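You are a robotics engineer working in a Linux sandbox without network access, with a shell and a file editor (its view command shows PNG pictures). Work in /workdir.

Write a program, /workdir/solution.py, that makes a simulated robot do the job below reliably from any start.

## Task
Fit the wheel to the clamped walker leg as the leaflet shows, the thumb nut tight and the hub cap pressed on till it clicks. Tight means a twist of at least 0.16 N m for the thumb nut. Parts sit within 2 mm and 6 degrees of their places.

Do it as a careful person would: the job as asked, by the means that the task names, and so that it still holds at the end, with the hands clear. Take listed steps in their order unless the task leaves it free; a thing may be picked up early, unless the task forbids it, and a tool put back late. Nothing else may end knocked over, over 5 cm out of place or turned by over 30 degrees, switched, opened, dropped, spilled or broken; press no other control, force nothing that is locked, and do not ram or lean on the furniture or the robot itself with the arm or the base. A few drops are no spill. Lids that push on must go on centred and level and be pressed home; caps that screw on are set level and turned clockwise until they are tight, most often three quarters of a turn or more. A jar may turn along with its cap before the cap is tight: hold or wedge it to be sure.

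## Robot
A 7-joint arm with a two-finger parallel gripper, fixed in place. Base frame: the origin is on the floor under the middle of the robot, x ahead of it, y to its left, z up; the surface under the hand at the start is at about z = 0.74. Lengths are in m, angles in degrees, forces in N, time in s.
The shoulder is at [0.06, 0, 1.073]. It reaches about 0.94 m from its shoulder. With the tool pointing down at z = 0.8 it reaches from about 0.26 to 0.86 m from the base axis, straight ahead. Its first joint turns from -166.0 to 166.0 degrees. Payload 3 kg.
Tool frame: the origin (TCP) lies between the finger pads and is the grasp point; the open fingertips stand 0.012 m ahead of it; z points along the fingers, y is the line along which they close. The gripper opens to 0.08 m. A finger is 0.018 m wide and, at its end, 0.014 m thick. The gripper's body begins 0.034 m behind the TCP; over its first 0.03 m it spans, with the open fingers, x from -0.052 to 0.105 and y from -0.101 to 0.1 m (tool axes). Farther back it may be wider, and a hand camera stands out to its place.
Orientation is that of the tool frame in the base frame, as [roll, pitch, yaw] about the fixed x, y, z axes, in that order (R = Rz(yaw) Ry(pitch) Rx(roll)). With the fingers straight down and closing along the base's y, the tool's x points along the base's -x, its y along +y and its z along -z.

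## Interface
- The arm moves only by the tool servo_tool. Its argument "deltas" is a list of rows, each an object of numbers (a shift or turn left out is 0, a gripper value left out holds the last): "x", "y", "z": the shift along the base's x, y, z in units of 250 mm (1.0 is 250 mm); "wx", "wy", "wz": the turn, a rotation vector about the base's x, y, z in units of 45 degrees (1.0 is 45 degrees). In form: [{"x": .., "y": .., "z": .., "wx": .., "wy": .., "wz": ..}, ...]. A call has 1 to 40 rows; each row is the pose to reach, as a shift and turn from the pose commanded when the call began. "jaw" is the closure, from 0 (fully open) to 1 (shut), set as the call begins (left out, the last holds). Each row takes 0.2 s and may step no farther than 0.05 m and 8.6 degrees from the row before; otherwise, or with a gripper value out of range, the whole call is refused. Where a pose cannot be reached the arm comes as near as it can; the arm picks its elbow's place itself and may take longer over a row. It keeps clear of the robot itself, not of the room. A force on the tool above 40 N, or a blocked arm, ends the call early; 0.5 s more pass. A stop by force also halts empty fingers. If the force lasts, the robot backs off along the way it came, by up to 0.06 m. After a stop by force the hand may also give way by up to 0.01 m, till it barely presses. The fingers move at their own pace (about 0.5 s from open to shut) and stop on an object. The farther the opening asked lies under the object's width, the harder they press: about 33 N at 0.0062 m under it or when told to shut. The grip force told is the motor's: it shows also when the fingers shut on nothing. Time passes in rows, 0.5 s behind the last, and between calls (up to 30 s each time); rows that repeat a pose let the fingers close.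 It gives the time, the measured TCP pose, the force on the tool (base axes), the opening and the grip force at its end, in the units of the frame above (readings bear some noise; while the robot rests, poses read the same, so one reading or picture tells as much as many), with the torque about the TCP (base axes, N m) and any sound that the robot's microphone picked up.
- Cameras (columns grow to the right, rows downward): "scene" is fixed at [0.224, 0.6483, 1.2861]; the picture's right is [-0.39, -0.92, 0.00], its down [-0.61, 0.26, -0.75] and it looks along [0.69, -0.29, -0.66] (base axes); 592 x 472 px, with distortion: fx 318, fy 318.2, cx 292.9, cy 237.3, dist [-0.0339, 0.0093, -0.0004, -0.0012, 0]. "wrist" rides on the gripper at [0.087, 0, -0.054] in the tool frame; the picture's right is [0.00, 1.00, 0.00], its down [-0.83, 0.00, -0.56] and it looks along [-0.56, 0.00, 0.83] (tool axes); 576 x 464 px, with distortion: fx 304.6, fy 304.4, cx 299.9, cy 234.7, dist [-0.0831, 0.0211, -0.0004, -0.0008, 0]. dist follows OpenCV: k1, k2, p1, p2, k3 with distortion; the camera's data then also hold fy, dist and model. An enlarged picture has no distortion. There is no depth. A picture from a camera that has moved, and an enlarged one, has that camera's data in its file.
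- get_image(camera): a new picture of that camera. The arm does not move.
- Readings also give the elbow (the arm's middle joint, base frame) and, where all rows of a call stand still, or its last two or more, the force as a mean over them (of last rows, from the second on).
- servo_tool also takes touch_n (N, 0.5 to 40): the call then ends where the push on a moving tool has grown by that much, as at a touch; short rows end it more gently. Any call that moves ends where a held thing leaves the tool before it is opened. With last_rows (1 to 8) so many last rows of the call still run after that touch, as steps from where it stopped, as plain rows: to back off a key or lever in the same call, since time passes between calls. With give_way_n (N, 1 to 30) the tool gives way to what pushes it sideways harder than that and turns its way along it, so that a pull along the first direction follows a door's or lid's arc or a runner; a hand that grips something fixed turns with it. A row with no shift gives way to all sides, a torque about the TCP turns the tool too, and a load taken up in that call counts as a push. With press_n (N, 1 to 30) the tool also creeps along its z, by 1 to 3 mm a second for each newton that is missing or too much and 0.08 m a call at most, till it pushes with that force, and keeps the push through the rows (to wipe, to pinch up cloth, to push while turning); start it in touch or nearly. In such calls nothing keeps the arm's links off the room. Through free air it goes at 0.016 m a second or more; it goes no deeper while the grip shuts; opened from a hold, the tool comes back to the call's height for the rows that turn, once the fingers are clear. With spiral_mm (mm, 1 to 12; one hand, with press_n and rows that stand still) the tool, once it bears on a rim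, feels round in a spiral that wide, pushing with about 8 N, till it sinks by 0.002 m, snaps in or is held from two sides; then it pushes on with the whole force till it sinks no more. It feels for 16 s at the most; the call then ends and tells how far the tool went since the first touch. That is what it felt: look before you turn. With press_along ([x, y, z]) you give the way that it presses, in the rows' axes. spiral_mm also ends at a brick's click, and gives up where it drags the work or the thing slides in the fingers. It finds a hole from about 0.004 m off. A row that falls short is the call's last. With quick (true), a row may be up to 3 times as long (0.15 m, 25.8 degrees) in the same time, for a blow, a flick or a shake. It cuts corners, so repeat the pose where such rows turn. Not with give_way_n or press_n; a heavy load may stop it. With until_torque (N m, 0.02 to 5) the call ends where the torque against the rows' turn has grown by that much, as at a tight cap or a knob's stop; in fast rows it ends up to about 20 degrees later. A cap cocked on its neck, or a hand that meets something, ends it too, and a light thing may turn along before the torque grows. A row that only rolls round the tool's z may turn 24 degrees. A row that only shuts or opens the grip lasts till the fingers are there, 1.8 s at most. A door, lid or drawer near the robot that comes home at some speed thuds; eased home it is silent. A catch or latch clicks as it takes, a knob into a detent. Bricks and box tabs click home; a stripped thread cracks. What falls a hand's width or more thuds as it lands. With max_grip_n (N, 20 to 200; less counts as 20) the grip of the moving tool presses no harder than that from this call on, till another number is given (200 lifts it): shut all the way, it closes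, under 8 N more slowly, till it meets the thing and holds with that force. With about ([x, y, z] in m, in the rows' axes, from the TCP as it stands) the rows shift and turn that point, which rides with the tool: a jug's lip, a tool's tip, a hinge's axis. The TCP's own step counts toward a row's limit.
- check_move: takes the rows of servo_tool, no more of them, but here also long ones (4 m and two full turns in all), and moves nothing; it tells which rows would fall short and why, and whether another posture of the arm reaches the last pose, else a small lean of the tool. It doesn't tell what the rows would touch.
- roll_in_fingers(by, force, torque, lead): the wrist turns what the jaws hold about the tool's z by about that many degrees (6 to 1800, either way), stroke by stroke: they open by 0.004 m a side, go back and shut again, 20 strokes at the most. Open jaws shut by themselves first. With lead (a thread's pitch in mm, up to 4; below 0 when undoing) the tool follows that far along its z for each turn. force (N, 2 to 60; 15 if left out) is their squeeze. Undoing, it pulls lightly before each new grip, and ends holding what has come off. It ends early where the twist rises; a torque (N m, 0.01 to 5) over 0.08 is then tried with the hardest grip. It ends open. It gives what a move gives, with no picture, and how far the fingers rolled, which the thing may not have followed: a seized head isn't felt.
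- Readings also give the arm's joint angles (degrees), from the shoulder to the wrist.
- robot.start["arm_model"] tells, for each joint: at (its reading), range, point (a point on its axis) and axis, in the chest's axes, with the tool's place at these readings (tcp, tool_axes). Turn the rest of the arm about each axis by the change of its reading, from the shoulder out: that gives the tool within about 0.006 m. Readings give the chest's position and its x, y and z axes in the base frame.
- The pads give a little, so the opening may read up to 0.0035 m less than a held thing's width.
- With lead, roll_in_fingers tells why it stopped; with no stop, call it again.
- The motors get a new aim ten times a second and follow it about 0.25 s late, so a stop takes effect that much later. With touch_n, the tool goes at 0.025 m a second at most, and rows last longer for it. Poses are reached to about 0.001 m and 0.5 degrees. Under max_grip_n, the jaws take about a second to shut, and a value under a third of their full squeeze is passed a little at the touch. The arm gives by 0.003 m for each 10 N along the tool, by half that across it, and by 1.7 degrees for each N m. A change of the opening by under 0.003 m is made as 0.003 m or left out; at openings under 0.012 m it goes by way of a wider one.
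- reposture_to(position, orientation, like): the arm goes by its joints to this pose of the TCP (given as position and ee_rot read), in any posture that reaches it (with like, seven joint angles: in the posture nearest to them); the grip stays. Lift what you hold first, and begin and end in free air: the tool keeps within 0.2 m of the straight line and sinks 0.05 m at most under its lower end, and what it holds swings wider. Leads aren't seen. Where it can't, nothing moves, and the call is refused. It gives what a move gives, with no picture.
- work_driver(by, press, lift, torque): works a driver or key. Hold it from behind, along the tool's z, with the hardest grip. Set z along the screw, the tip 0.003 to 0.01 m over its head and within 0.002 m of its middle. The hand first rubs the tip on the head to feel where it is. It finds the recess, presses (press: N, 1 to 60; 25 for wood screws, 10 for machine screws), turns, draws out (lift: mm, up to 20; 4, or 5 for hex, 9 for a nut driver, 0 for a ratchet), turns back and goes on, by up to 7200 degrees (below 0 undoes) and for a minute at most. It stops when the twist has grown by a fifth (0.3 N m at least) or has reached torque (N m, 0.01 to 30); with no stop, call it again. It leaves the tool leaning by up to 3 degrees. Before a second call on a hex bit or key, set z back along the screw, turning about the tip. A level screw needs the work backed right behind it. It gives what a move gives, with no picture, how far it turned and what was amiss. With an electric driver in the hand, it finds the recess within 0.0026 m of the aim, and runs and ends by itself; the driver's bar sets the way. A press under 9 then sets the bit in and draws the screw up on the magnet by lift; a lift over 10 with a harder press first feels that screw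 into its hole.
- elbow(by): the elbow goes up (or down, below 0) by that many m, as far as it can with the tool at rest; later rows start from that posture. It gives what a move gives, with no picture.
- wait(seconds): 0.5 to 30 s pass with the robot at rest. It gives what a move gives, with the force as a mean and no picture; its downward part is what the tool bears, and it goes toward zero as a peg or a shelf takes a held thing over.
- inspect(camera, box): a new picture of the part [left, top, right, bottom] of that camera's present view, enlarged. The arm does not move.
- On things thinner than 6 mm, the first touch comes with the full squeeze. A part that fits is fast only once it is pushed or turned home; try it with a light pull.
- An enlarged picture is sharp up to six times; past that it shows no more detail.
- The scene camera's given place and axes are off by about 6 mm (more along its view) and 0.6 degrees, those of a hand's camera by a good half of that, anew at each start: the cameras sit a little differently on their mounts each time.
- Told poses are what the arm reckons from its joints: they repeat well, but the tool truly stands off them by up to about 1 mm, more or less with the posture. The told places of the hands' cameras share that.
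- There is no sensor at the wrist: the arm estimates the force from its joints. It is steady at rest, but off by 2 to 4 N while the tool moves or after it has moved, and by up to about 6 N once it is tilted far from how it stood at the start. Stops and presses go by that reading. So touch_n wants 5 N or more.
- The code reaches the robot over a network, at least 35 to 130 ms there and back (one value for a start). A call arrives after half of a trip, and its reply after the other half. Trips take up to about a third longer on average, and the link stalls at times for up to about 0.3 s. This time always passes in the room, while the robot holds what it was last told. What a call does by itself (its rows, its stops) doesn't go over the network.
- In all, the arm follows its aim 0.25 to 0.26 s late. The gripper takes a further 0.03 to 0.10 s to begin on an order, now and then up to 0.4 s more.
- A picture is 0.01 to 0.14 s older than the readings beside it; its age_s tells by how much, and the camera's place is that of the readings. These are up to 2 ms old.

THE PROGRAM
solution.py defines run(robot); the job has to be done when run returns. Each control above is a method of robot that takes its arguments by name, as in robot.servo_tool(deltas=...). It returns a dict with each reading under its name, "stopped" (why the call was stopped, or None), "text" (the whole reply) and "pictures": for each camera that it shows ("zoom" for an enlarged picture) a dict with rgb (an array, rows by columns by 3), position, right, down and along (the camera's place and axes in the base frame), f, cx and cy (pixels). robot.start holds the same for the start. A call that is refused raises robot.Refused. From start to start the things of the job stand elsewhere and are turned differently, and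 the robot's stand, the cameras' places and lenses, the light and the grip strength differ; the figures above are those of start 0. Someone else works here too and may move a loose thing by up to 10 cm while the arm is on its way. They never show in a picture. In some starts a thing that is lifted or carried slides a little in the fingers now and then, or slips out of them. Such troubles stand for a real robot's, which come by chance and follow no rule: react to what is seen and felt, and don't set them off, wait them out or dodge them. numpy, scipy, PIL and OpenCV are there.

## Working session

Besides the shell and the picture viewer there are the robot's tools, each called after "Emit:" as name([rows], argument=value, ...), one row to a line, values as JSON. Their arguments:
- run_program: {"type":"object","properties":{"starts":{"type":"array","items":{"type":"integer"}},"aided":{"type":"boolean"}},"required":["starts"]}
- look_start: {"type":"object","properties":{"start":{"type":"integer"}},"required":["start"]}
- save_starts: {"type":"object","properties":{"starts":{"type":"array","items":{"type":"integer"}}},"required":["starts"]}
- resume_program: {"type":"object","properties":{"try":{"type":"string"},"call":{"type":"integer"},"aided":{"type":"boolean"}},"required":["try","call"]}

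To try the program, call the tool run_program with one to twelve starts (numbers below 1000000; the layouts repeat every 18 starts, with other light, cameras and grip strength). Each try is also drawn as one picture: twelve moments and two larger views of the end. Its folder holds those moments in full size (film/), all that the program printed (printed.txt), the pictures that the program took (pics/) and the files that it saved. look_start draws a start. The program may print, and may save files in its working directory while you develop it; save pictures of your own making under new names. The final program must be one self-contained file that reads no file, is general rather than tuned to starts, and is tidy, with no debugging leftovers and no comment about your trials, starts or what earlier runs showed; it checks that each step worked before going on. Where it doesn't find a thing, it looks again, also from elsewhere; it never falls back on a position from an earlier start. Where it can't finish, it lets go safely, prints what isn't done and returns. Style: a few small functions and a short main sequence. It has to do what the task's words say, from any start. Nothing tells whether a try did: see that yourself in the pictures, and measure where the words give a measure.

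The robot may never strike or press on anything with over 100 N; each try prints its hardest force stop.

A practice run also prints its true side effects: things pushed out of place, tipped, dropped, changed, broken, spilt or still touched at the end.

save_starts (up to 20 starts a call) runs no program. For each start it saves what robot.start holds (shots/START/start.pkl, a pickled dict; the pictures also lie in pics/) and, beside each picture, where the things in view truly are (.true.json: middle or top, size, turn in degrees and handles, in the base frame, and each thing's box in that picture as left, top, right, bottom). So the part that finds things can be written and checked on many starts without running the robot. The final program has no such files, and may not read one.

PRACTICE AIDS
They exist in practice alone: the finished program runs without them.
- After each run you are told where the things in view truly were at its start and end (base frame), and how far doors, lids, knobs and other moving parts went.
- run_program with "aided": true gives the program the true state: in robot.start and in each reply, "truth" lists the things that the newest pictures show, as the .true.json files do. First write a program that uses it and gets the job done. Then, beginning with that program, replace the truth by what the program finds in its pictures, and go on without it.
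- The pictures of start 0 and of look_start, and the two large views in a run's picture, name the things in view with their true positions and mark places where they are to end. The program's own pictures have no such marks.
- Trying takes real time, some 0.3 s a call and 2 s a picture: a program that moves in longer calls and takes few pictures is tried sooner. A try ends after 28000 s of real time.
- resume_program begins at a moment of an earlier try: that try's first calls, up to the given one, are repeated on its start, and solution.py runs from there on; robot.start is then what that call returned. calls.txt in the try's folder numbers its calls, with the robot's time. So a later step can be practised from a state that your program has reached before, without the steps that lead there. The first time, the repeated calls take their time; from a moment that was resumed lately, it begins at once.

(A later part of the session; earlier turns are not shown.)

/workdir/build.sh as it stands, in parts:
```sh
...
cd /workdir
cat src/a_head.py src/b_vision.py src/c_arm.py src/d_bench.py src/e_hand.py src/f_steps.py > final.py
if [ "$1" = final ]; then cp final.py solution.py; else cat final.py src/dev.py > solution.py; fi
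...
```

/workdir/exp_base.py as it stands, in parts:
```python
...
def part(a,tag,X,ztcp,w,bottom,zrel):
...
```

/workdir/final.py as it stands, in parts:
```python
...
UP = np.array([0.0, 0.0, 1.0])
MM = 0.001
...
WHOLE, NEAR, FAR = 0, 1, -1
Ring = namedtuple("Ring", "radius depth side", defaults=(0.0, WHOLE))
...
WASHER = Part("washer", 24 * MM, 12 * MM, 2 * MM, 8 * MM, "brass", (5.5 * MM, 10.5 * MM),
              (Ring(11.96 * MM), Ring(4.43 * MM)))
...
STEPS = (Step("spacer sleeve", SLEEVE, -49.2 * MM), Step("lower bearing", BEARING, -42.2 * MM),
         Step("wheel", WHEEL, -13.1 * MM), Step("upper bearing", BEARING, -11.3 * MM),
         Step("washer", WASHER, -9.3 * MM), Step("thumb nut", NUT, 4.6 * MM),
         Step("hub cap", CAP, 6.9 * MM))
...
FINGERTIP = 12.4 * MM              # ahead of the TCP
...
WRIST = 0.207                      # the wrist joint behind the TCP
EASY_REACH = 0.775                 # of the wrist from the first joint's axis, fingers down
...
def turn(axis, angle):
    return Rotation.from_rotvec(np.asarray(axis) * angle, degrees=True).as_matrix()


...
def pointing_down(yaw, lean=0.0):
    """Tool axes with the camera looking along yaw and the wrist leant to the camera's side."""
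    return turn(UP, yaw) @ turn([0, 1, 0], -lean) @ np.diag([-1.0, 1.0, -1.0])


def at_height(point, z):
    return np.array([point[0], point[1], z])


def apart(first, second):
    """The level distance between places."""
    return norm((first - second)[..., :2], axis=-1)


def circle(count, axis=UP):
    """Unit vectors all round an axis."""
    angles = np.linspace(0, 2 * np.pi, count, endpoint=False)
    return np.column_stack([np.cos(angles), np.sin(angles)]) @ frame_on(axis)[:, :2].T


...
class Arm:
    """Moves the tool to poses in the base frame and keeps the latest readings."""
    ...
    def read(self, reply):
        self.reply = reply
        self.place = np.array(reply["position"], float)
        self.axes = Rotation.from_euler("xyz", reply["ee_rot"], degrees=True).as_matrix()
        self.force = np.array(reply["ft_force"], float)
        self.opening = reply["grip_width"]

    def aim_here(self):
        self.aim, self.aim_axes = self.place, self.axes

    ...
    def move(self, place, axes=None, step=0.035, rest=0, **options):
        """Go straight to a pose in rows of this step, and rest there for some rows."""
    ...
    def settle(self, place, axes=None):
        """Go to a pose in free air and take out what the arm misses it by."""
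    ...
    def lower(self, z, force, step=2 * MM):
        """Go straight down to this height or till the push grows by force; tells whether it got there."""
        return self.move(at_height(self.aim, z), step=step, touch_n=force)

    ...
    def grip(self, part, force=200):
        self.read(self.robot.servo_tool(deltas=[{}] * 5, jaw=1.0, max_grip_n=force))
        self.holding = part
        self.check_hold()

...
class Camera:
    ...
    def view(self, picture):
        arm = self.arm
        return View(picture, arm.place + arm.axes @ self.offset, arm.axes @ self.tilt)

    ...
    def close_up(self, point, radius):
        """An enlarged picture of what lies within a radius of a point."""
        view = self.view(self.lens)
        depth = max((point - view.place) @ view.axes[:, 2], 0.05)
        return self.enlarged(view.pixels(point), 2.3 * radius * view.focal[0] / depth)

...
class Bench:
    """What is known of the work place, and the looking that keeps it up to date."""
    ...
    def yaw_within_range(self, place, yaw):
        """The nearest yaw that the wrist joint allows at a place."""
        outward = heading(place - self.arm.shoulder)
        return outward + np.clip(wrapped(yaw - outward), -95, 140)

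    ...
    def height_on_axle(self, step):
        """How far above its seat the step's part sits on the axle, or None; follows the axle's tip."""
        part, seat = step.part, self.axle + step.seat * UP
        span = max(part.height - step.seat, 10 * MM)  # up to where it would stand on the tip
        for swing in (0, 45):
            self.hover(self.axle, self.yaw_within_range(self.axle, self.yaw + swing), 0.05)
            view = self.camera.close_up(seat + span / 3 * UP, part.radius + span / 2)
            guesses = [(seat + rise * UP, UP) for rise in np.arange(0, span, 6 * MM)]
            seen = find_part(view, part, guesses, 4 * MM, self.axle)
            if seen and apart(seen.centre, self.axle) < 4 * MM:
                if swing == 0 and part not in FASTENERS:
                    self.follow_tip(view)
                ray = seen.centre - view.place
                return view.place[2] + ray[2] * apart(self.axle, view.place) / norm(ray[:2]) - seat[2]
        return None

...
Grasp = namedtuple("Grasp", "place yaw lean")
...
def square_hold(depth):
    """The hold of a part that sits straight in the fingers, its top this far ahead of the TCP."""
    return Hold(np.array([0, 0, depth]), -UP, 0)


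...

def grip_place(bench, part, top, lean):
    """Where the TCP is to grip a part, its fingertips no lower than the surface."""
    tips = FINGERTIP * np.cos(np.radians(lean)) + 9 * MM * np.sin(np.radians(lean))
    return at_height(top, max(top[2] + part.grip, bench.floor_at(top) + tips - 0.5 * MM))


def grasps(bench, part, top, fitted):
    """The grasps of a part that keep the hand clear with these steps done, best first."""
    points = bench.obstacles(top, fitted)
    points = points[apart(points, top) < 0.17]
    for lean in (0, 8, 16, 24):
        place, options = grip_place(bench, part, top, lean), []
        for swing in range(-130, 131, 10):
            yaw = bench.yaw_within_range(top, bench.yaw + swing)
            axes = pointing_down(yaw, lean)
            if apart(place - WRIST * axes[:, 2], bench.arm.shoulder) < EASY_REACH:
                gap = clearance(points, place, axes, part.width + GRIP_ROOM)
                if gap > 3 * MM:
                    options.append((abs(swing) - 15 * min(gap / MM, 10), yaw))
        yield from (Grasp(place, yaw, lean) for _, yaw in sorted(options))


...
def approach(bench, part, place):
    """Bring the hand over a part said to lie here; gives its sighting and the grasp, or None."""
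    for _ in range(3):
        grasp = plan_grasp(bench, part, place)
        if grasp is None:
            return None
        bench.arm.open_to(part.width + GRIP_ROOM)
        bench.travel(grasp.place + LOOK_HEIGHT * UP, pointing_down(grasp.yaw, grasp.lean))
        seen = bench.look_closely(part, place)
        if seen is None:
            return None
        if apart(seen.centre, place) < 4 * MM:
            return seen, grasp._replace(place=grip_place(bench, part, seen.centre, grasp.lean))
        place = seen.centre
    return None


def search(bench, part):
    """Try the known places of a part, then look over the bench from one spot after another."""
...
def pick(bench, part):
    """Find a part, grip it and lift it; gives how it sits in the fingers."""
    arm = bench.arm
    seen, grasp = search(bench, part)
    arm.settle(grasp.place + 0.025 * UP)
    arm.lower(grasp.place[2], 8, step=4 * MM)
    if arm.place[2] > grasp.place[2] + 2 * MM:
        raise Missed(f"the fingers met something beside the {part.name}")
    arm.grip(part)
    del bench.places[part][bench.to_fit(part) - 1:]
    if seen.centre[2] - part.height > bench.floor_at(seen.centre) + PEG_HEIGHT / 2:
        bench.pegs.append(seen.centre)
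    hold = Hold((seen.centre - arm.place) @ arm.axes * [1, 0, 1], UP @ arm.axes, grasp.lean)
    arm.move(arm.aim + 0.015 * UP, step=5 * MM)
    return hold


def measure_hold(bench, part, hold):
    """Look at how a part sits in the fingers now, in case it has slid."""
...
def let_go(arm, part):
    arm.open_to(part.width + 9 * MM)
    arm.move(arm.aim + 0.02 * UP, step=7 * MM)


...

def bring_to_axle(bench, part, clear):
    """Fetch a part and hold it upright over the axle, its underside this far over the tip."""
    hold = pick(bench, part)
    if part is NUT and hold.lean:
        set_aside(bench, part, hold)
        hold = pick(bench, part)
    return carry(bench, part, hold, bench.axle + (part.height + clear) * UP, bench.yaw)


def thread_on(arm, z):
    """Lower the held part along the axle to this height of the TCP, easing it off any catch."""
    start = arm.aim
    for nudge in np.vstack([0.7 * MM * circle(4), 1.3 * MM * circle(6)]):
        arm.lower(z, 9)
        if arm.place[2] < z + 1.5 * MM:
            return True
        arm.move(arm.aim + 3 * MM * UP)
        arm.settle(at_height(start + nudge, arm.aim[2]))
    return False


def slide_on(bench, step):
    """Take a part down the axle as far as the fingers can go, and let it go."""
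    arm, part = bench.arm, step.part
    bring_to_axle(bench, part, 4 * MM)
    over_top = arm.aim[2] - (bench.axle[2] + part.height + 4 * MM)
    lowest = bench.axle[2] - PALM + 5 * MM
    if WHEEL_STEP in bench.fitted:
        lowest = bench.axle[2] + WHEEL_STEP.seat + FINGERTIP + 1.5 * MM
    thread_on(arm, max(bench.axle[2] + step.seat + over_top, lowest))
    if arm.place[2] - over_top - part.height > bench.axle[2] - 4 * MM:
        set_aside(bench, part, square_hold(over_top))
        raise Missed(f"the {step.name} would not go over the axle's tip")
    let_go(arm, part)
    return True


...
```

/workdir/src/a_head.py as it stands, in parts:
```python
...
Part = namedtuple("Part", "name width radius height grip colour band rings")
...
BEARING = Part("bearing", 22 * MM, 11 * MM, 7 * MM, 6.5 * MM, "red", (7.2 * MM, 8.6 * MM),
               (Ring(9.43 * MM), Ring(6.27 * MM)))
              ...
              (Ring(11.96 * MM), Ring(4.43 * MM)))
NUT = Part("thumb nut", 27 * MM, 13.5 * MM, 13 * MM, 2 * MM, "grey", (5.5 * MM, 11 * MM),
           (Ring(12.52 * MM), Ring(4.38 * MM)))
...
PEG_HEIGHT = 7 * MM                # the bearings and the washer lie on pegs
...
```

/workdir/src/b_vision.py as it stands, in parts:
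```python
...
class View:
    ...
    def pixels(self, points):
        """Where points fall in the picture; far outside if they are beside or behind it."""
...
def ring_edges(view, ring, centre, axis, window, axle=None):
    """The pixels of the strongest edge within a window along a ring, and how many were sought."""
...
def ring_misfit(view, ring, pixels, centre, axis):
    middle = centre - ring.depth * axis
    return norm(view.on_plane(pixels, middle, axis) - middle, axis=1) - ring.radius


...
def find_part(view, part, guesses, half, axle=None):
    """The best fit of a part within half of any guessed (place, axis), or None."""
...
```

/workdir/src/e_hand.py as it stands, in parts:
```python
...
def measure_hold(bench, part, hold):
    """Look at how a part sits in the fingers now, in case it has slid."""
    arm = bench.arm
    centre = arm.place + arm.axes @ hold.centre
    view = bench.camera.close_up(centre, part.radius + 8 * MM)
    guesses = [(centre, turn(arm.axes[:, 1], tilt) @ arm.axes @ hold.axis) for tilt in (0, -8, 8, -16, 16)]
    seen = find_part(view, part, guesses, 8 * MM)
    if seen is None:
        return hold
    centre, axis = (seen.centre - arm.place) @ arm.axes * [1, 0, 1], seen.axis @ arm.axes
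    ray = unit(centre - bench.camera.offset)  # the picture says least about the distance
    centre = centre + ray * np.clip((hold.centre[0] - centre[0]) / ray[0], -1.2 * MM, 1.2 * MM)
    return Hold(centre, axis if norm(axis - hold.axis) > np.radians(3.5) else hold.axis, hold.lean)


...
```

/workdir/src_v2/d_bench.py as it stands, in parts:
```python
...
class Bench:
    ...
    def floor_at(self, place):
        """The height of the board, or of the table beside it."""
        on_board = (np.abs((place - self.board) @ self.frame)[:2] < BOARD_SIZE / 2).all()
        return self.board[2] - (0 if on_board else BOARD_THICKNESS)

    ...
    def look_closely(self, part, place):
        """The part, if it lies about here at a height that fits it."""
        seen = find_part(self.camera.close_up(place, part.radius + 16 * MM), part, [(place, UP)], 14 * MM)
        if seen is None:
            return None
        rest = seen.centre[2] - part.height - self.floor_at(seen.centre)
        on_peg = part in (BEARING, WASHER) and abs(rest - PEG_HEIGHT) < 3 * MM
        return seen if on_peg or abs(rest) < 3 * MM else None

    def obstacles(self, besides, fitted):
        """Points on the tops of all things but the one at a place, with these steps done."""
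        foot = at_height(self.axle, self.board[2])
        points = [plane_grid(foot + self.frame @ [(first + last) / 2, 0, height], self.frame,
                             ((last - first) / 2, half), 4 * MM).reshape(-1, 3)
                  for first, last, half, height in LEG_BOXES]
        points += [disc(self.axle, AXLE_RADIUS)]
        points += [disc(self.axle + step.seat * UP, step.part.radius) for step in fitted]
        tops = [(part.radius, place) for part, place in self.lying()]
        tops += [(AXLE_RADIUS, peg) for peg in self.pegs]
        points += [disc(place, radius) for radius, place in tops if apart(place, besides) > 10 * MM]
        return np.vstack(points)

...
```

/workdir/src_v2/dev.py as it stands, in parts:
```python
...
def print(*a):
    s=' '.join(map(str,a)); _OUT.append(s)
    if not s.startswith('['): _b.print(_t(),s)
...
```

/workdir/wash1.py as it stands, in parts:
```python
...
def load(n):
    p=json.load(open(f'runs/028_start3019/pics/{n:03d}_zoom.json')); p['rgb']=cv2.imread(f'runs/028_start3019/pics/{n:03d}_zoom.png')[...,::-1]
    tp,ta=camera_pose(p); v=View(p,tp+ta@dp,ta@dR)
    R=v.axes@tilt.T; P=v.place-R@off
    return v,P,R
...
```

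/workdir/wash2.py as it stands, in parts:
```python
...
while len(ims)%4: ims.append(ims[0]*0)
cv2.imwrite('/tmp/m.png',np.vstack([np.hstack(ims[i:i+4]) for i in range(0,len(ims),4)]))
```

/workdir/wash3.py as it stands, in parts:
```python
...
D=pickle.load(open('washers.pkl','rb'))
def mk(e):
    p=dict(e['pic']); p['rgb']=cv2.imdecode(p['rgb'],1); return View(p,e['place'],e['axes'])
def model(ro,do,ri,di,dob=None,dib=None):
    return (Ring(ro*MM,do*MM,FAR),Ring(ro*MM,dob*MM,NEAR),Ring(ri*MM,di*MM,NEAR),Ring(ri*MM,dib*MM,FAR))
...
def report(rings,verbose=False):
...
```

```bash
cd /workdir; cat > wash4.py <<'E'
from wash3 import *
m0=model(12,0.25,4.2,0.25,1.75,1.75)
def edges(d):
    v=mk(d); part=WASHER._replace(rings=m0)
    s=find_part(v,part,d['guesses'][:1],d['half'],*d['a'])
    if s is None: return None
    E=[ring_edges(v,r,s.centre,s.axis,0.45*MM,*d['a'])[0] for r in m0]
    v.rgb=None
    return d['tag'][0],v,s,E,d['bz'],d['guesses'][0],d['R']
sel=[d for d in D if d['tag'][0] in 'ml']
with Pool() as P: X=[x for x in P.map(edges,sel) if x]
pickle.dump(X,open('/tmp/X.pkl','wb'))
for t in 'ml':
    for k in range(4):
        A=[ring_misfit(v,m0[k],E[k],s.centre,s.axis)*1000 for tt,v,s,E,*_ in X if tt==t]
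        a=np.concatenate(A); print(t,k,len(a)/len(A),np.percentile(a,[10,25,50,75,90]))
# overlay
ims=[]
for d in [sel[i] for i in (0,1,20,21,len(sel)-7,len(sel)-6,len(sel)-5,len(sel)-4)]:
    x=edges(d); v=mk(d); im=cv2.resize(v.rgb[...,::-1],None,fx=2,fy=2,interpolation=cv2.INTER_CUBIC)
    if x:
        for k,e in enumerate(x[3]):
            for p in e: cv2.circle(im,tuple(np.round(p*2+.5).astype(int)),2,[(0,0,255),(255,0,0),(255,0,255),(255,255,0)][k],-1)
        c=np.round(v.pixels(x[2].centre)*2).astype(int); im=cv2.getRectSubPix(im,(640,480),(float(c[0]),float(c[1])))
    ims.append(cv2.resize(im,(480,360)))
cv2.imwrite('/tmp/m.png',np.vstack([np.hstack(ims[:4]),np.hstack(ims[4:])]))
E
export OMP_NUM_THREADS=1 OPENBLAS_NUM_THREADS=1; time python3 wash4.py
```

```text
m 0 34.955555555555556 [-0.06 -0.03  0.    0.04  0.13]
m 1 35.888888888888886 [-0.09 -0.05 -0.02  0.01  0.06]
m 2 35.53333333333333 [-0.05  0.02  0.08  0.15  0.19]
m 3 35.355555555555554 [-0.15 -0.04  0.03  0.09  0.14]
l 0 36.0 [-0.02 -0.    0.01  0.03  0.04]
l 1 27.610169491525422 [-0.25 -0.11 -0.03  0.    0.03]
l 2 35.13559322033898 [-0.09 -0.02  0.02  0.12  0.22]
l 3 28.322033898305083 [-0.31 -0.22 -0.12 -0.06  0.19]
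real	0m55.750s
user	1m38.720s
sys	0m0.934s
```

View /tmp/m.png

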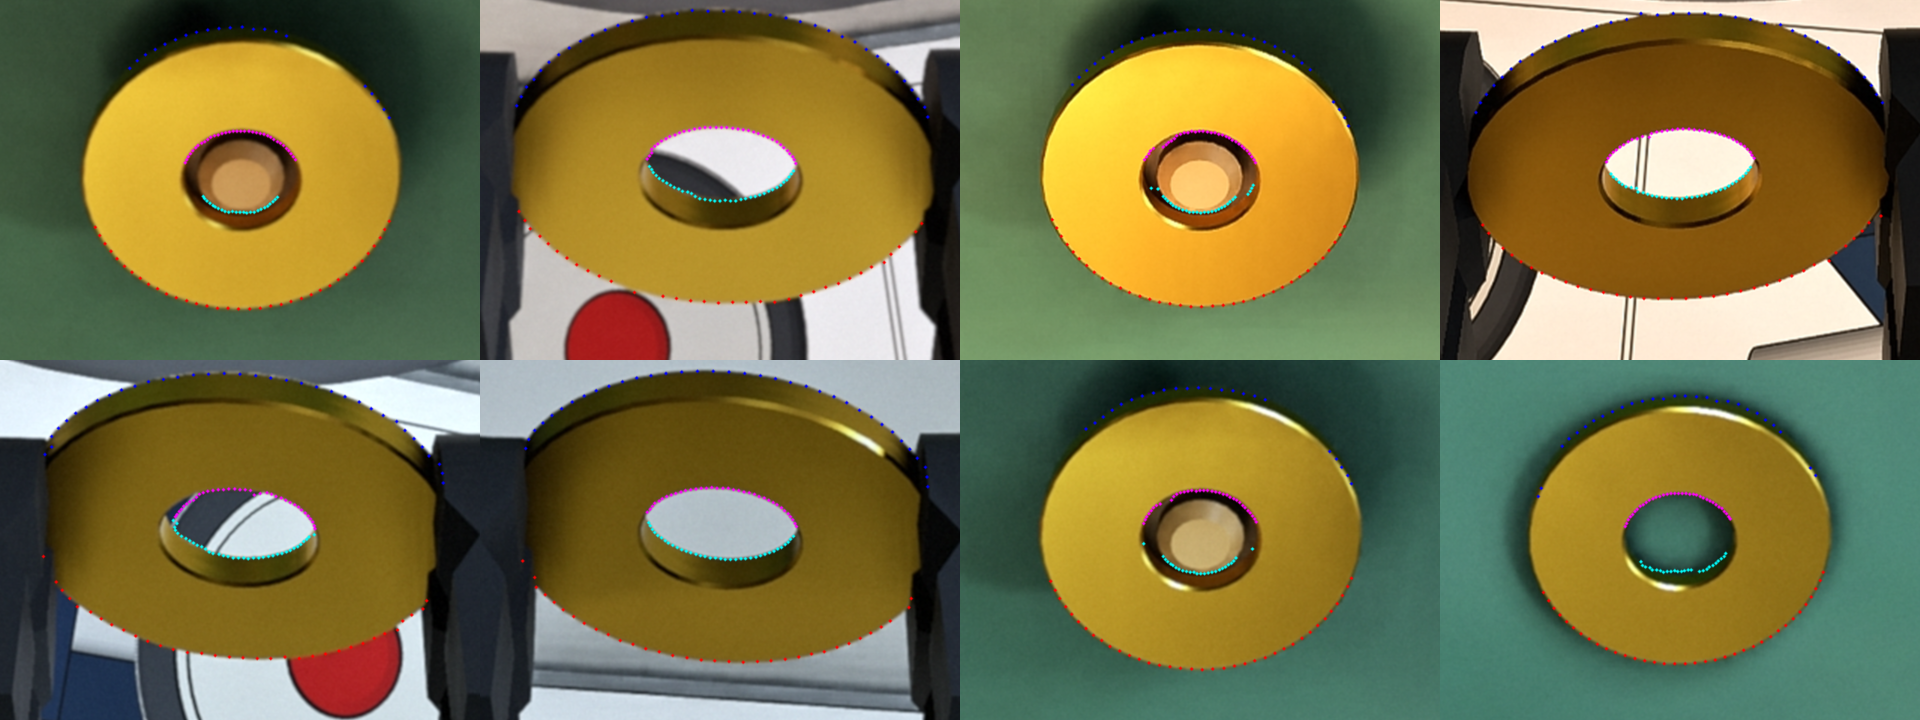

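```bash
cd /workdir; cat > wash5.py <<'E'
from wash3 import *
import wash3
for d in D:
    if d['tag'][0]=='m': d['guesses']=d['guesses'][:1]
def R(r,d=0,s=WHOLE): return Ring(r*MM,d*MM,s)
M={'outline':(R(12,.25,FAR),R(12,1.75,NEAR),R(4.25,.25,NEAR),R(4.25,1.75,FAR)),
   'union':(R(12,.25),R(4.27,.25),R(12,1.75,NEAR),R(4.25,1.75,FAR)),
   'chamfer':(R(12,.25),R(4.27,.25)),
   'six':(R(12,.25,FAR),R(11.85,.1,NEAR),R(12,1.75,NEAR),R(4.27,.25,NEAR),R(4.25,1.75,FAR))}
out={}
for k,m in M.items():
    print(k); out[k]=report(m)
for j,d in enumerate(D):
    rs=[out[k][j] for k in M]
    if (d['tag'][0]=='l' and (any(r is None or r[2]<6 for r in rs))) or (d['tag'][0]=='m' and (d['run'][:3]=='028' or any(r is None or abs(r[0])>1.2 or max(abs(r[3:5]))>4 for r in rs))) or (d['tag'][0]=='h' and len({r is None for r in rs})>1):
        print(d['tag'][0],d['run'],d['i'],' | '.join('-' if r is None else ' '.join(f'{x:.1f}' for x in r[:5])+f' q{r[5]:.2f}' for r in rs))
E
export OMP_NUM_THREADS=1 OPENBLAS_NUM_THREADS=1; time python3 wash5.py
```

```text
outline
  m none 0 med [ 0.19 -0.06 -0.64  0.53 -1.06  0.75] sd [1.04 0.23 0.7  0.92 1.95 0.08] minq 0.42
  l none 3 med [ 0.    0.    9.31 -0.76 -0.15  0.58] sd [0.   0.   0.71 0.63 0.41 0.03] minq 0.49
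  h none 14 med [ 0.82 -0.13  0.68 -0.07 -0.06  0.67] sd [0.9  0.42 1.6  1.63 1.75 0.1 ] minq 0.49
union
  m none 1 med [ 0.29 -0.07 -0.64  0.38 -0.89  0.53] sd [0.41 0.21 0.52 0.56 1.91 0.06] minq 0.42
  l none 5 med [ 0.    0.    9.37 -0.23  0.92  0.47] sd [0.   0.   0.62 0.73 0.96 0.06] minq 0.43
  h none 14 med [ 0.68 -0.09  0.76  0.37 -0.39  0.58] sd [0.74 0.35 1.12 1.25 1.69 0.06] minq 0.47
chamfer
  m none 10 med [-0.36 -0.1   0.07  0.46 -0.76  0.49] sd [0.51 0.19 0.77 0.48 1.77 0.05] minq 0.41
  l none 2 med [ 0.    0.    9.39 -0.09  0.96  0.59] sd [0.   0.   0.81 0.77 1.45 0.07] minq 0.48
  h none 14 med [ 0.38 -0.03  0.13 -0.18 -0.85  0.62] sd [0.5  0.31 0.83 1.33 1.59 0.06] minq 0.51
six
  m none 0 med [ 0.11 -0.07 -0.53  0.52 -0.93  0.71] sd [1.   0.22 0.66 0.68 1.9  0.07] minq 0.42
  l none 4 med [ 0.    0.   10.21  0.11  0.23  0.56] sd [0.   0.   0.42 0.31 0.31 0.03] minq 0.51
  h none 14 med [ 0.73 -0.14  0.58 -0.52 -0.47  0.62] sd [1.07 0.46 1.61 1.25 1.74 0.08] minq 0.48
m 013_start0 37 -0.2 0.1 -0.1 0.8 -1.7 q0.72 | -0.4 0.1 0.0 0.8 -1.7 q0.52 | - | 0.1 0.1 -0.3 0.5 -1.7 q0.74
m 013_start5 38 0.1 -0.0 -1.1 0.5 1.8 q0.63 | 0.3 -0.1 -1.2 0.0 1.8 q0.51 | - | 0.0 -0.0 -1.0 0.2 1.8 q0.61
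m 016_start1 45 -0.8 -0.3 0.1 1.5 -1.5 q0.65 | -0.7 -0.3 -0.0 1.2 -1.8 q0.46 | - | -0.6 -0.3 -0.1 1.1 -1.4 q0.61
l 017_start117 35 0.0 0.0 8.8 -0.5 -0.7 q0.57 | - | 0.0 0.0 8.2 0.1 0.1 q0.50 | 0.0 0.0 9.6 0.1 0.2 q0.56
m 017_start117 36 0.3 -0.5 -1.1 0.4 -1.6 q0.91 | 0.4 -0.5 -1.2 0.2 -1.5 q0.65 | - | 0.3 -0.5 -1.1 0.3 -1.6 q0.81
l 017_start118 35 - | 0.0 0.0 9.3 -0.4 0.9 q0.58 | 0.0 0.0 9.3 -0.3 1.2 q0.71 | 0.0 0.0 9.6 -0.2 0.3 q0.54
m 017_start131 36 0.3 -0.2 -0.2 0.2 -0.0 q0.76 | 0.3 -0.2 -0.3 0.1 -0.1 q0.52 | - | 0.2 -0.2 -0.2 0.1 -0.0 q0.70
m 018_start203 36 1.1 -0.4 -1.1 0.3 -1.6 q0.69 | 0.6 -0.4 -0.8 0.4 -2.0 q0.47 | - | 0.7 -0.4 -0.8 0.4 -1.6 q0.69
m 018_start204 36 -6.3 -0.8 2.5 5.7 -3.7 q0.42 | - | - | -6.2 -0.5 2.3 3.4 -0.7 q0.42
m 018_start207 37 -0.3 0.1 -0.1 0.5 0.0 q0.72 | -0.2 0.1 -0.2 0.3 0.1 q0.53 | - | -0.4 0.1 0.0 0.7 -0.1 q0.72
m 018_start211 38 -0.1 -0.4 -0.6 0.6 1.4 q0.85 | -0.2 -0.4 -0.6 0.6 1.3 q0.56 | - | -0.2 -0.4 -0.6 0.6 1.4 q0.77
l 023_start2 76 0.0 0.0 6.3 2.1 -0.6 q0.57 | 0.0 0.0 8.5 3.0 -2.3 q0.46 | 0.0 0.0 7.8 2.0 -3.2 q0.55 | 0.0 0.0 2.7 0.3 0.8 q0.53
l 023_start2 85 0.0 0.0 5.4 1.6 -0.0 q0.47 | 0.0 0.0 7.3 2.3 -2.2 q0.45 | 0.0 0.0 7.3 1.3 -3.6 q0.56 | 0.0 0.0 2.6 0.2 0.8 q0.54
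l 023_start2 86 0.0 0.0 1.9 -0.8 0.7 q0.51 | 0.0 0.0 0.8 -1.1 0.7 q0.47 | 0.0 0.0 0.6 -1.2 0.9 q0.59 | 0.0 0.0 1.8 -0.8 0.7 q0.61
l 023_start3 93 0.0 0.0 2.2 -0.3 -0.9 q0.64 | 0.0 0.0 1.7 -0.7 -0.5 q0.58 | 0.0 0.0 1.7 -0.6 -0.5 q0.70 | 0.0 0.0 4.0 0.5 0.5 q0.59
m 023_start3 94 1.1 -0.2 -1.0 0.5 -2.3 q0.76 | 1.2 -0.2 -1.1 0.3 -2.3 q0.55 | 0.9 -0.1 0.6 0.2 -2.4 q0.50 | 1.4 -0.2 -1.2 0.2 -2.4 q0.68
l 023_start9 81 0.0 0.0 2.1 0.1 -1.0 q0.60 | 0.0 0.0 2.3 0.0 -0.5 q0.67 | 0.0 0.0 2.4 0.0 -0.4 q0.88 | 0.0 0.0 4.0 0.3 0.3 q0.60
m 023_start9 82 -0.7 -0.1 -1.1 0.2 -4.6 q0.71 | 0.0 -0.2 -1.6 -0.3 -4.6 q0.49 | 0.1 -0.1 -1.6 -0.5 -4.3 q0.42 | -0.6 -0.1 -1.1 0.1 -4.6 q0.68
l 029_start3019 62 0.0 0.0 6.3 2.0 1.4 q0.49 | - | 0.0 0.0 1.2 -5.4 -1.1 q0.44 | -
l 029_start3019 69 0.0 0.0 5.8 2.0 0.7 q0.47 | - | 0.0 0.0 1.0 -5.7 -0.5 q0.43 | -
l 029_start3019 82 - | - | - | -
l 029_start3019 101 - | - | - | -
m 028_start3019 226 -0.1 -0.5 0.2 -2.2 -4.5 q0.73 | 0.4 -0.5 -0.2 -2.5 -4.4 q0.52 | 0.1 -0.4 -0.2 -1.3 -1.3 q0.41 | -0.0 -0.5 0.1 -2.3 -4.4 q0.62
m 028_start3019 268 -0.8 -0.5 0.7 -1.2 -4.4 q0.76 | -0.4 -0.6 0.4 -1.5 -4.5 q0.56 | - | -0.8 -0.5 0.7 -1.3 -4.4 q0.68
l 028_start3019 294 0.0 0.0 0.7 -0.6 0.7 q0.59 | 0.0 0.0 0.8 -0.3 0.6 q0.60 | 0.0 0.0 0.5 0.0 0.9 q0.68 | 0.0 0.0 1.6 0.4 0.7 q0.61
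l 028_start3019 300 0.0 0.0 0.8 -0.7 0.8 q0.61 | 0.0 0.0 5.2 -0.9 -2.8 q0.47 | 0.0 0.0 6.8 -2.1 -4.1 q0.57 | 0.0 0.0 1.6 0.3 0.9 q0.63
l 028_start3019 323 0.0 0.0 0.9 -0.4 0.8 q0.60 | 0.0 0.0 6.5 -1.2 -3.9 q0.49 | 0.0 0.0 6.7 -2.5 -4.2 q0.59 | 0.0 0.0 1.5 0.3 0.9 q0.63
l 028_start3019 329 0.0 0.0 0.5 -0.7 0.5 q0.67 | 0.0 0.0 0.6 -0.1 0.7 q0.62 | 0.0 0.0 6.3 -2.2 -3.9 q0.62 | 0.0 0.0 1.2 0.2 0.8 q0.62
real	5m1.330s
user	9m40.136s
sys	0m1.038s
```

```bash
cd /workdir; cat > wash6.py <<'E'
from wash3 import *
import wash3
D[:]=[d for d in D if d['tag'][0]=='l']
def R(r,d=0,s=WHOLE): return Ring(r*MM,d*MM,s)
M={'old':WASHER.rings,'outline':(R(12,.25,FAR),R(12,1.75,NEAR),R(4.25,.25,NEAR),R(4.25,1.75,FAR)),
   'top':(R(12,.25,FAR),R(11.9,.1,NEAR),R(4.27,.25,NEAR)),
   'top4':(R(12,.25,FAR),R(11.9,.1,NEAR),R(4.27,.25,NEAR),R(4.45,.1,FAR))}
out={}
with Pool() as P: out['old1']=P.map(one,[(d,WASHER.rings) for d in D])
for d in D:
    c=d['guesses'][0][0]; d['guesses']=[(at_height(c,d['bz']+h),UP) for h in (9*MM,2*MM)]
for k,m in M.items():
    with Pool() as P: out[k]=P.map(one,[(d,m) for d in D])
for k in out:
    A=np.array([r for r in out[k] if r is not None and r[2]>7.5]); print(k,len(A),np.median(A,0)[2:],A.std(0)[2:],A[:,5].min())
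for j,d in enumerate(D):
    rs=[out[k][j] for k in out]
    if any(r is None or r[2]<7.5 for r in rs):
        print(d['run'],d['i'],' | '.join('-' if r is None else ' '.join(f'{x:.1f}' for x in r[2:5])+f' q{r[5]:.2f}' for r in rs))
E
export OMP_NUM_THREADS=1 OPENBLAS_NUM_THREADS=1; time python3 wash6.py
python3 - <<'E'
import glob,re,numpy as np
for f in sorted(glob.glob('/workdir/runs/*/trace.txt')):
    for l in open(f):
        m=re.search(r'measure_hold +(.*?) H\(\[(.*?)\] ax \[(.*?)\].*-> H\(\[(.*?)\] ax \[(.*?)\]',l)
        if m:
            a,b,c,d=(np.array(m.group(i).split(),float) for i in (2,3,4,5))
            if np.abs(c-a).max()>1.5 or np.abs(d-b).max()>4: print(f.split('/')[3],m.group(1),np.round(c-a,1),np.round(d-b,1))
E
```

```text
old1 49 [9.54 0.37 0.32 0.66] [0.28 0.27 0.41 0.04] 0.55
old 49 [9.46 0.32 0.33 0.66] [0.3  0.28 0.41 0.05] 0.5388888888888889
outline 46 [ 9.33 -0.77 -0.13  0.58] [0.41 0.57 0.4  0.03] 0.5069444444444444
top 49 [ 9.79 -0.17  0.58  0.76] [0.53 0.38 0.51 0.04] 0.6481481481481481
top4 49 [10.27  0.11  0.5   0.68] [0.42 0.37 0.47 0.05] 0.5337837837837838
017_start117 35 9.1 0.4 0.5 q0.64 | 9.1 0.5 0.4 q0.64 | 6.7 2.1 1.8 q0.57 | 8.3 -0.3 -0.5 q0.77 | 9.5 0.1 0.3 q0.62
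017_start118 35 9.6 0.3 0.9 q0.61 | 9.6 0.3 0.9 q0.61 | 7.3 2.5 0.4 q0.49 | 9.7 -0.2 0.8 q0.71 | 10.1 -0.1 1.0 q0.61
018_start207 36 9.8 -0.2 0.7 q0.67 | 9.8 -0.2 0.7 q0.68 | 7.2 1.6 1.8 q0.56 | 10.4 -0.6 0.8 q0.80 | 10.2 -0.7 0.6 q0.72
023_start2 76 1.5 0.6 0.7 q0.60 | 1.5 0.6 0.7 q0.59 | 6.4 2.1 -0.8 q0.58 | 1.9 0.2 1.0 q0.77 | 2.0 0.3 0.9 q0.66
023_start2 85 1.4 0.5 0.7 q0.61 | 1.4 0.5 0.7 q0.61 | 2.6 -0.3 1.2 q0.53 | 1.9 0.2 0.9 q0.78 | 2.1 0.3 0.9 q0.65
023_start2 86 0.9 -0.8 0.7 q0.75 | 0.9 -0.8 0.7 q0.76 | 2.0 -0.7 0.7 q0.53 | 1.3 -1.2 0.8 q0.85 | 1.3 -1.1 0.8 q0.72
023_start3 93 1.4 -0.4 -0.1 q0.64 | 1.4 -0.4 -0.1 q0.65 | 1.8 -0.6 -1.0 q0.66 | 2.9 -0.2 -0.0 q0.82 | 2.9 -0.2 -0.0 q0.65
023_start9 81 2.1 -0.0 -0.3 q0.60 | 2.1 -0.0 -0.2 q0.61 | 1.7 0.0 -1.2 q0.60 | 3.2 0.1 -0.2 q0.92 | 3.1 0.2 -0.3 q0.71
029_start3019 62 - | 1.6 0.2 -0.1 q0.54 | 1.8 0.1 -0.3 q0.66 | 2.5 0.1 -0.1 q0.77 | 2.1 -0.1 -0.1 q0.61
029_start3019 69 - | 1.4 0.1 -0.1 q0.57 | 1.6 0.1 -0.4 q0.63 | 2.2 0.1 -0.2 q0.82 | 1.9 -0.1 -0.2 q0.60
029_start3019 82 - | - | - | - | -
029_start3019 101 - | - | - | - | -
028_start3019 294 0.7 0.4 0.6 q0.64 | 0.7 0.4 0.6 q0.64 | 0.5 -0.7 0.8 q0.60 | 1.0 0.0 1.1 q0.81 | 1.1 0.1 1.0 q0.66
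028_start3019 300 0.9 0.4 0.6 q0.64 | 0.8 0.3 0.7 q0.66 | 0.8 -0.7 0.8 q0.61 | 1.2 0.1 1.2 q0.86 | 1.1 0.1 1.2 q0.69
028_start3019 323 0.7 0.5 0.6 q0.64 | 0.7 0.5 0.6 q0.64 | 0.6 -0.5 0.9 q0.63 | 0.9 0.1 1.1 q0.82 | 1.2 0.2 0.9 q0.65
028_start3019 329 0.7 0.4 0.6 q0.63 | 0.6 0.4 0.6 q0.63 | 0.2 -1.0 0.7 q0.67 | 0.9 0.1 1.1 q0.85 | 1.0 0.1 1.1 q0.68
013_start13 hub cap [ 0.7 -0.3 -1.6] [-0.9  0.1]
016_start10 bearing [ 0.  -0.   1.7] [-0.1  0. ]
016_start9 washer [-0.1  0.   0.3] [7.7 4.7]
017_start114 hub cap [ 0.   0.  -2.2] [0. 0.]
017_start118 hub cap [ 0.   0.  -1.5] [0. 0.]
017_start131 hub cap [ 3.4  0.  -0.4] [ 5.6 -2.4]
017_start17 hub cap [ 0.   0.  -1.6] [0. 0.]
018_start201 hub cap [ 0.   0.  -1.6] [0. 0.]
018_start204 hub cap [ 0.   0.  -1.6] [0. 0.]
018_start204 washer [ 0.  -0.  -0.2] [0.  8.3]
018_start205 hub cap [ 0.   0.  -1.8] [0. 0.]
018_start206 bearing [0.  0.  2.2] [0. 0.]
018_start207 hub cap [ 0.   0.  -1.8] [0. 0.]
021_start203 hub cap [ 0.  -0.  -1.5] [0. 0.]
021_start210 hub cap [ 0.  0. -2.] [0. 0.]
023_start1 spacer sleeve [ 0.   0.  -1.7] [0. 0.]
023_start12 hub cap [ 0.   0.  -0.8] [-8.  -0.7]
023_start2 washer [ 0.   0.  -1.7] [0. 0.]
023_start5 spacer sleeve [ 0.  -0.  -1.7] [0. 0.]
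023_start9 washer [ 0.  -0.  -1.4] [-0.2 -4.7]
real	2m27.154s
user	4m4.985s
sys	0m37.838s
```

```bash
cd /workdir; python3 - <<'E'
p='src/a_head.py'; s=open(p).read()
s=s.replace('''NUT = Part(''','''# In the fingers the washer is seen so flat that only its outline is sharp.
HELD_WASHER = WASHER._replace(rings=(Ring(12 * MM, 0.25 * MM, FAR), Ring(12 * MM, 1.75 * MM, NEAR),
                                     Ring(4.22 * MM, 0.25 * MM, NEAR), Ring(4.22 * MM, 1.75 * MM, FAR)))
NUT = Part(''',1)
open(p,'w').write(s)
p='src/e_hand.py'; s=open(p).read()
s=s.replace("seen = find_part(view, part, guesses, 8 * MM)","seen = find_part(view, HELD_WASHER if part is WASHER else part, guesses, 8 * MM)")
open(p,'w').write(s)
p='src/d_bench.py'; s=open(p).read()
old=s[s.index('        seen = find_part(self.camera.close_up(place, part.radius + 16 * MM)'):s.index('    def obstacles')]
new='''        rests = (PEG_HEIGHT, 0.0) if part in (BEARING, WASHER) else (0.0,)
        guesses = [(at_height(place, self.floor_at(place) + rest + part.height), UP) for rest in rests]
        seen = find_part(self.camera.close_up(place, part.radius + 16 * MM), part, guesses, 14 * MM)
        if seen is None:
            return None
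        found = seen.centre[2] - part.height - self.floor_at(seen.centre)
        return seen if any(abs(found - rest) < 3 * MM for rest in rests) else None

'''
s=s.replace(old,new); open(p,'w').write(s)
E
./build.sh; ls shots | head -30; cat > /tmp/cal.py <<'E'
import pickle,numpy as np
L=pickle.load(open('/workdir/runs/029_start3019/log.pkl','rb')); e=L[44]
off=(e['place']-e['p'])@e['R']; tilt=e['R'].T@e['axes']
print(repr(off.tolist()),repr(tilt.tolist()))
print(open('/workdir/runs/028_start3019/pics/000_wrist.json').read())
E
python3 /tmp/cal.py; sed -n 232,246p runs/028_start3019/calls.txt; head -5 runs/028_start3019/calls.txt
```

```text
1068 final.py
0
1
10
11
12
13
14
15
16
17
2
3
4
5
6
7
8
9
[0.09256880553279732, -0.0018470895268806917, -0.06097801982208695] [[0.010029265650076682, -0.8263151121668688, -0.5631187700966608], [0.9998948468133524, 0.0023884764038134077, 0.014303513434521459], [-0.010474213413106682, -0.5632030100994883, 0.8262521771640021]]
{"position": [0.3053, 0.3987, 1.1126], "right": [0.0008, 1.0, -0.0024], "down": [0.8281, 0.0007, 0.5606], "along": [0.5606, -0.0024, -0.8281], "f": 304.6, "cx": 299.9, "cy": 234.7, "fy": 304.4, "dist": [-0.0831, 0.0211, -0.0004, -0.0008, 0], "model": "radial", "age_s": 0.025}
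232 371.9 s servo_tool
233 373.1 s servo_tool
234 374.8 s servo_tool
235 374.9 s inspect
236 376.9 s servo_tool
237 378.7 s servo_tool
238 379.9 s servo_tool
239 381.1 s servo_tool
240 384.5 s servo_tool
241 385.6 s servo_tool
242 386.8 s servo_tool
243 388.6 s servo_tool
244 390.4 s servo_tool
245 390.5 s inspect
246 393.3 s servo_tool
1 4.3 s servo_tool
2 4.4 s get_image
3 6.5 s servo_tool
4 6.6 s inspect
5 6.7 s inspect
```

Emit:
save_starts(starts=[3019])

```text
shots/3019: start.pkl, pics/000_scene.true.json, pics/000_wrist.true.json
```

```bash
cd /workdir; cat > src/flat_test.py <<'E'

# ---- experiment: pick a flat washer
import pickle
np.set_printoptions(precision=4, suppress=True, linewidth=200)
def setup(robot):
    S=pickle.load(open('/workdir/shots/3019/start.pkl','rb'))
    class Proxy:
        def __getattr__(self,k): return getattr(robot,k)
    r=Proxy(); r.start=S
    arm=Arm(r); bench=Bench(arm)
    arm.read(robot.start); arm.aim_here()
    bench.camera.offset=np.array([0.09256880553279732, -0.0018470895268806917, -0.06097801982208695])
    bench.camera.tilt=np.array([[0.010029265650076682, -0.8263151121668688, -0.5631187700966608], [0.9998948468133524, 0.0023884764038134077, 0.014303513434521459], [-0.010474213413106682, -0.5632030100994883, 0.8262521771640021]])
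    bench.board=np.array([0.6642,0.055,0.7502]); bench.frame=turn(UP,45); bench.axle=np.array([0.7456,0.0174,0.8651])
    bench.fitted=list(STEPS[:4]); bench.places[WASHER]=[at_height(arm.place,0.7522)]
    return bench
def st(arm,tag): print(f'   {tag}: z {arm.place[2]:.4f} aim {arm.aim[2]:.4f} F {arm.force} open {arm.opening*1000:.1f} grip {arm.reply["grasp_force"]}', (arm.reply['stopped'] or '')[:30])
def trial(bench,method):
    arm=bench.arm
    seen,grasp=search(bench,WASHER)
    print(method,'seen',seen.centre,round(seen.quality,2))
    arm.settle(grasp.place+0.025*UP); st(arm,'above')
    kind,force,back=method
    if kind=='touch':
        arm.lower(grasp.place[2]+3*MM,8,step=4*MM)
        arm.lower(grasp.place[2]-4*MM,6,step=0.5*MM); st(arm,'touch')
        arm.move(arm.aim+back*MM*UP,rest=2); st(arm,'rest')
    else:
        arm.lower(grasp.place[2]+back*MM,8,step=4*MM); st(arm,'down')
    arm.read(arm.robot.servo_tool(deltas=[{}]*7,jaw=1.0,max_grip_n=force)); st(arm,'shut')
    z=arm.aim[2]
    ok=arm.opening>0.019
    if ok:
        arm.move(arm.aim+0.015*UP,step=5*MM); arm.move(arm.aim+0.05*UP); st(arm,'lifted')
        ok=arm.opening>0.019
    if ok:
        h=measure_hold(bench,WASHER,square_hold(11*MM)); print('   hold',h.centre*1000,np.degrees(h.axis[:2]))
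        arm.move(at_height(arm.aim,z+0.01)); arm.lower(z+0.5*MM,6); let_go(arm,WASHER)
    else:
        arm.move(arm.aim+0.02*UP,step=5*MM)
    print('  ==>',ok)
    bench.places[WASHER]=[seen.centre]
def run(robot):
    bench=setup(robot)
    for m in METHODS: trial(bench,m)
E
cat final.py src/flat_test.py > solution.py; echo "METHODS=[('touch',20,0),('touch',20,0.5),('touch',20,-1),('touch',20,0),('touch',200,0),('touch',200,0.5),('plain',20,0),('touch',20,0)]" >> solution.py
```

```text
(no output)
```

Emit:
resume_program(try="028_start3019", call=243)

```text
start 3019: the program ran to its end; ended at 591 s after 135 calls; force stops 0; side effects: none; picture: runs/031_start3019/film.png
truly, at the start (base frame, m): spacer sleeve middle [0.731, 0.102, 0.756], turned -27.0 degrees; wheel bearing middle [0.477, -0.025, 0.759], turned -135.0 degrees; walker wheel middle [0.844, 0.196, 0.766], turned -112.0 degrees; wheel bearing middle [0.53, -0.078, 0.759], turned -135.0 degrees; brass washer middle [0.53, 0.028, 0.758], turned -135.0 degrees; thumb nut middle [0.674, 0.11, 0.755], turned 135.0 degrees; hub cap middle [0.642, 0.071, 0.757], turned 136.0 degrees
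truly, at the end (base frame, m): walker wheel middle [0.746, 0.018, 0.834], turned -120.0 degrees; brass washer middle [0.786, 0.163, 0.75], turned -123.0 degrees; thumb nut middle [0.657, 0.132, 0.755], turned 135.0 degrees; hub cap middle [0.607, 0.069, 0.757], turned 176.0 degrees; wheel kit board middle [0.672, 0.064, 0.75], turned -135.0 degrees; clamped walker leg middle [0.67, -0.058, 0.806], turned -135.0 degrees; walker wheel leaflet middle [0.973, -0.147, 0.873], turned -152.0 degrees
7 F [ 0.3 -0.5  1.8] open 36.7 grip 0.4 stopped in row 15: the force o
   rest: z 0.7607 aim 0.7597 F [ 0.4 -0.4  4.2] open 36.7 grip 0.2 
   shut: z 0.7607 aim 0.7597 F [ 0.2 -0.8  4.7] open 21.8 grip 17.7 
   lifted: z 0.8243 aim 0.8247 F [-0.3 -1.7  0.3] open 21.8 grip 18.0 
   hold [0.     0.0007 9.1218] [-0. -0.]
  ==> True
('touch', 20, 0) seen [0.7843 0.1621 0.7516] 0.65
   above: z 0.7873 aim 0.7871 F [ 1.3 -3.6  1.4] open 36.7 grip 0.0 
   touch: z 0.7605 aim 0.7605 F [-0.5 -2.1  0.4] open 36.7 grip 0.2 stopped in row 15: the force o
   rest: z 0.7605 aim 0.7605 F [-0.3 -1.7  0.1] open 36.7 grip 0.0 
   shut: z 0.7605 aim 0.7605 F [-0.6 -1.8 -0.7] open 21.8 grip 18.6 
   lifted: z 0.8249 aim 0.8255 F [-1.9 -0.8 -0.4] open 21.8 grip 18.4 
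   hold [ 0.     -0.0106  7.6157] [-0. -0.]
  ==> True
('touch', 200, 0) seen [0.7839 0.1617 0.7514] 0.64
   above: z 0.7872 aim 0.7871 F [ 0.1 -2.1 -0.3] open 36.7 grip 0.1 
   touch: z 0.7608 aim 0.7581 F [-1.  -1.6  5.2] open 36.7 grip 0.5 
   rest: z 0.7608 aim 0.7581 F [-1.  -1.8  5.2] open 36.7 grip 0.7 
   shut: z 0.7608 aim 0.7581 F [-0.4 -1.9  8.4] open 21.1 grip 37.1 
   lifted: z 0.8222 aim 0.8231 F [ 0.5 -0.5  0.1] open 21.1 grip 37.1 
   hold [ 0.     -0.0117  7.1916] [ 0.8005 -3.502 ]
  ==> True
('touch', 200, 0.5) seen [0.7838 0.1615 0.7514] 0.66
   above: z 0.7867 aim 0.7871 F [ 1.  -1.  -0.1] open 37.1 grip 0.2 
   touch: z 0.7609 aim 0.7609 F [ 0.2 -0.3  2.9] open 37.4 grip 0.6 stopped in row 15: the force o
   rest: z 0.7609 aim 0.7614 F [ 0.4 -0.1  2.4] open 37.4 grip 0.4 
   shut: z 0.7609 aim 0.7614 F [0.2 0.5 1.7] open 21.4 grip 37.0 
   lifted: z 0.8256 aim 0.8264 F [-1.1 -1.   0.1] open 21.4 grip 37.0 
   hold [ 0.     -0.0037  8.8304] [-0. -0.]
  ==> True
('plain', 20, 0) seen [0.7838 0.1622 0.7513] 0.64
   above: z 0.7867 aim 0.7871 F [-1.2  0.2  0.9] open 37.4 grip 0.1 
   down: z 0.7621 aim 0.7621 F [-1.  -2.   1.5] open 37.4 grip 0.1 
   shut: z 0.7629 aim 0.7621 F [-1.2 -0.8  3.6] open 0.0 grip 1.8 
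  ==> False
('touch', 20, 0) seen [0.7854 0.1629 0.7515] 0.64
   above: z 0.7872 aim 0.7871 F [ 0.4  0.  -0.8] open 37.1 grip 0.1 
   touch: z 0.7607 aim 0.7607 F [-0.3 -2.1 -0.1] open 37.1 grip 0.2 stopped in row 15: the force o
   rest: z 0.7607 aim 0.7607 F [-0.4 -2.  -0.4] open 37.1 grip 0.6 
   shut: z 0.7608 aim 0.7607 F [-0.3 -2.3 -0.7] open 21.4 grip 17.6 
   lifted: z 0.8262 aim 0.8257 F [-0.7 -1.1  1.1] open 21.4 grip 17.3 
   hold [ 0.     -0.0133  8.7029] [-0. -0.]
  ==> True
```

```bash
cd /workdir; grep -c "==> True" runs/031_start3019/printed.txt; grep -c "==> False" runs/031_start3019/printed.txt; python3 - <<'E'
p='src/e_hand.py'; s=open(p).read()
old=s[s.index('def grip_place'):s.index('def grasps')]
new='''def lies_low(bench, part, top):
    """Whether a part is so low that only the very ends of the fingers can take it."""
    return part is WASHER and top[2] < bench.floor_at(top) + PEG_HEIGHT


def grip_place(bench, part, top, yaw, lean):
    """Where the TCP is to grip a part, its fingertips no lower than the surface."""
    lowest = pointing_down(yaw, lean) @ [7 * MM if lean else 0, 0, FINGERTIP]
    if lies_low(bench, part, top):
        return at_height(top, bench.floor_at(top)) - lowest
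    return at_height(top, max(top[2] + part.grip, bench.floor_at(top) - lowest[2]))


'''
s=s.replace(old,new)
old=s[s.index('    for lean in (0, 8, 16, 24):'):s.index('                gap = clearance')]
new='''    for lean, stretch in ((0, 0), (8, 0), (16, 0), (24, 0), (24, 0.02)):
        options = []
        for swing in range(-130, 131, 10):
            yaw = bench.yaw_within_range(top, bench.yaw + swing)
            place, axes = grip_place(bench, part, top, yaw, lean), pointing_down(yaw, lean)
            if apart(place - WRIST * axes[:, 2], bench.arm.shoulder) < EASY_REACH + stretch:
'''
s=s.replace(old,new)
s=s.replace('''                    options.append((abs(swing) - 15 * min(gap / MM, 10), yaw))
        yield from (Grasp(place, yaw, lean) for _, yaw in sorted(options))''','''                    options.append((abs(swing) - 15 * min(gap / MM, 10), Grasp(place, yaw, lean)))
        yield from (grasp for _, grasp in sorted(options, key=lambda option: option[0]))''')
s=s.replace("grip_place(bench, part, seen.centre, grasp.lean))","grip_place(bench, part, seen.centre, grasp.yaw, grasp.lean))")
s=s.replace('''    arm.grip(part)
    del''','''    if lies_low(bench, part, seen.centre):
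        arm.lower(grasp.place[2] - 4 * MM, 6, step=0.5 * MM)
    arm.grip(part)
    del''')
open(p,'w').write(s)

p='src/f_steps.py'; s=open(p).read()
old=s[s.index('def thread_on'):s.index('def slide_on')]
new='''def thread_on(arm, z):
    """Lower the held part along the axle to this height of the TCP, easing it off any catch."""
    start = arm.aim
    for nudge in NUDGES_MM:
        arm.lower(z, 9)
        if arm.place[2] < z + 1.5 * MM:
            return
        arm.move(arm.aim + 3 * MM * UP)
        arm.settle(at_height(start + arm.aim_axes[:, :2] @ nudge * MM, arm.aim[2]))
    arm.lower(z, 9)


'''
s=s.replace(old,new)
s=s.replace('''
def bring_to_axle''','''
# Where to feel for the axle, in the tool's x and y. The jaws centre a part in y alone.
NUDGES_MM = ((0.7, 0), (-0.7, 0), (0, 0.7), (0, -0.7), (1.6, 0), (-1.6, 0),
             (0, 1.4), (0, -1.4), (2.6, 0), (-2.6, 0), (3.8, 0), (-3.8, 0))


def bring_to_axle''',1)
open(p,'w').write(s)

p='src/d_bench.py'; s=open(p).read()
s=s.replace('''                return view.place[2] + ray[2] * apart(self.axle, view.place) / norm(ray[:2]) - seat[2]''','''                top = view.place[2] + ray[2] * apart(self.axle, view.place) / norm(ray[:2])
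                cocked = part.radius * norm(seen.axis[:2]) if part is BEARING else 0.0
                return top + cocked - seat[2]''')
open(p,'w').write(s)
E
./build.sh; awk 'length>110' final.py; grep -n "thread_on(" final.py; awk '$2>337 && $2<348' runs/029_start3019/calls.txt; python3 -c "
from final import *
for l in (0,8,16,24): print(l,pointing_down(0,l)@[7,0,12.4], 12.4*np.cos(np.radians(l))+9*np.sin(np.radians(l))-.5)"
```

```text
7
1
1084 final.py
922:def thread_on(arm, z):
942:    thread_on(arm, max(bench.axle[2] + step.seat + over_top, lowest))
203 339.2 s servo_tool
204 340.4 s servo_tool
205 341.3 s servo_tool
206 341.4 s inspect
207 344.1 s servo_tool
208 344.2 s inspect
209 347.0 s servo_tool
210 347.1 s inspect
211 347.2 s inspect
212 347.3 s inspect
213 347.5 s inspect
214 347.6 s inspect
215 347.7 s inspect
0 [ -7.    0.  -12.4] 11.9
8 [ -5.20613003   0.         -13.25353576] 13.031881961036063
16 [ -3.31092866   0.         -13.84910652] 13.900381231988145
24 [ -1.35128383   0.         -14.17512018] 14.488593462450453
```

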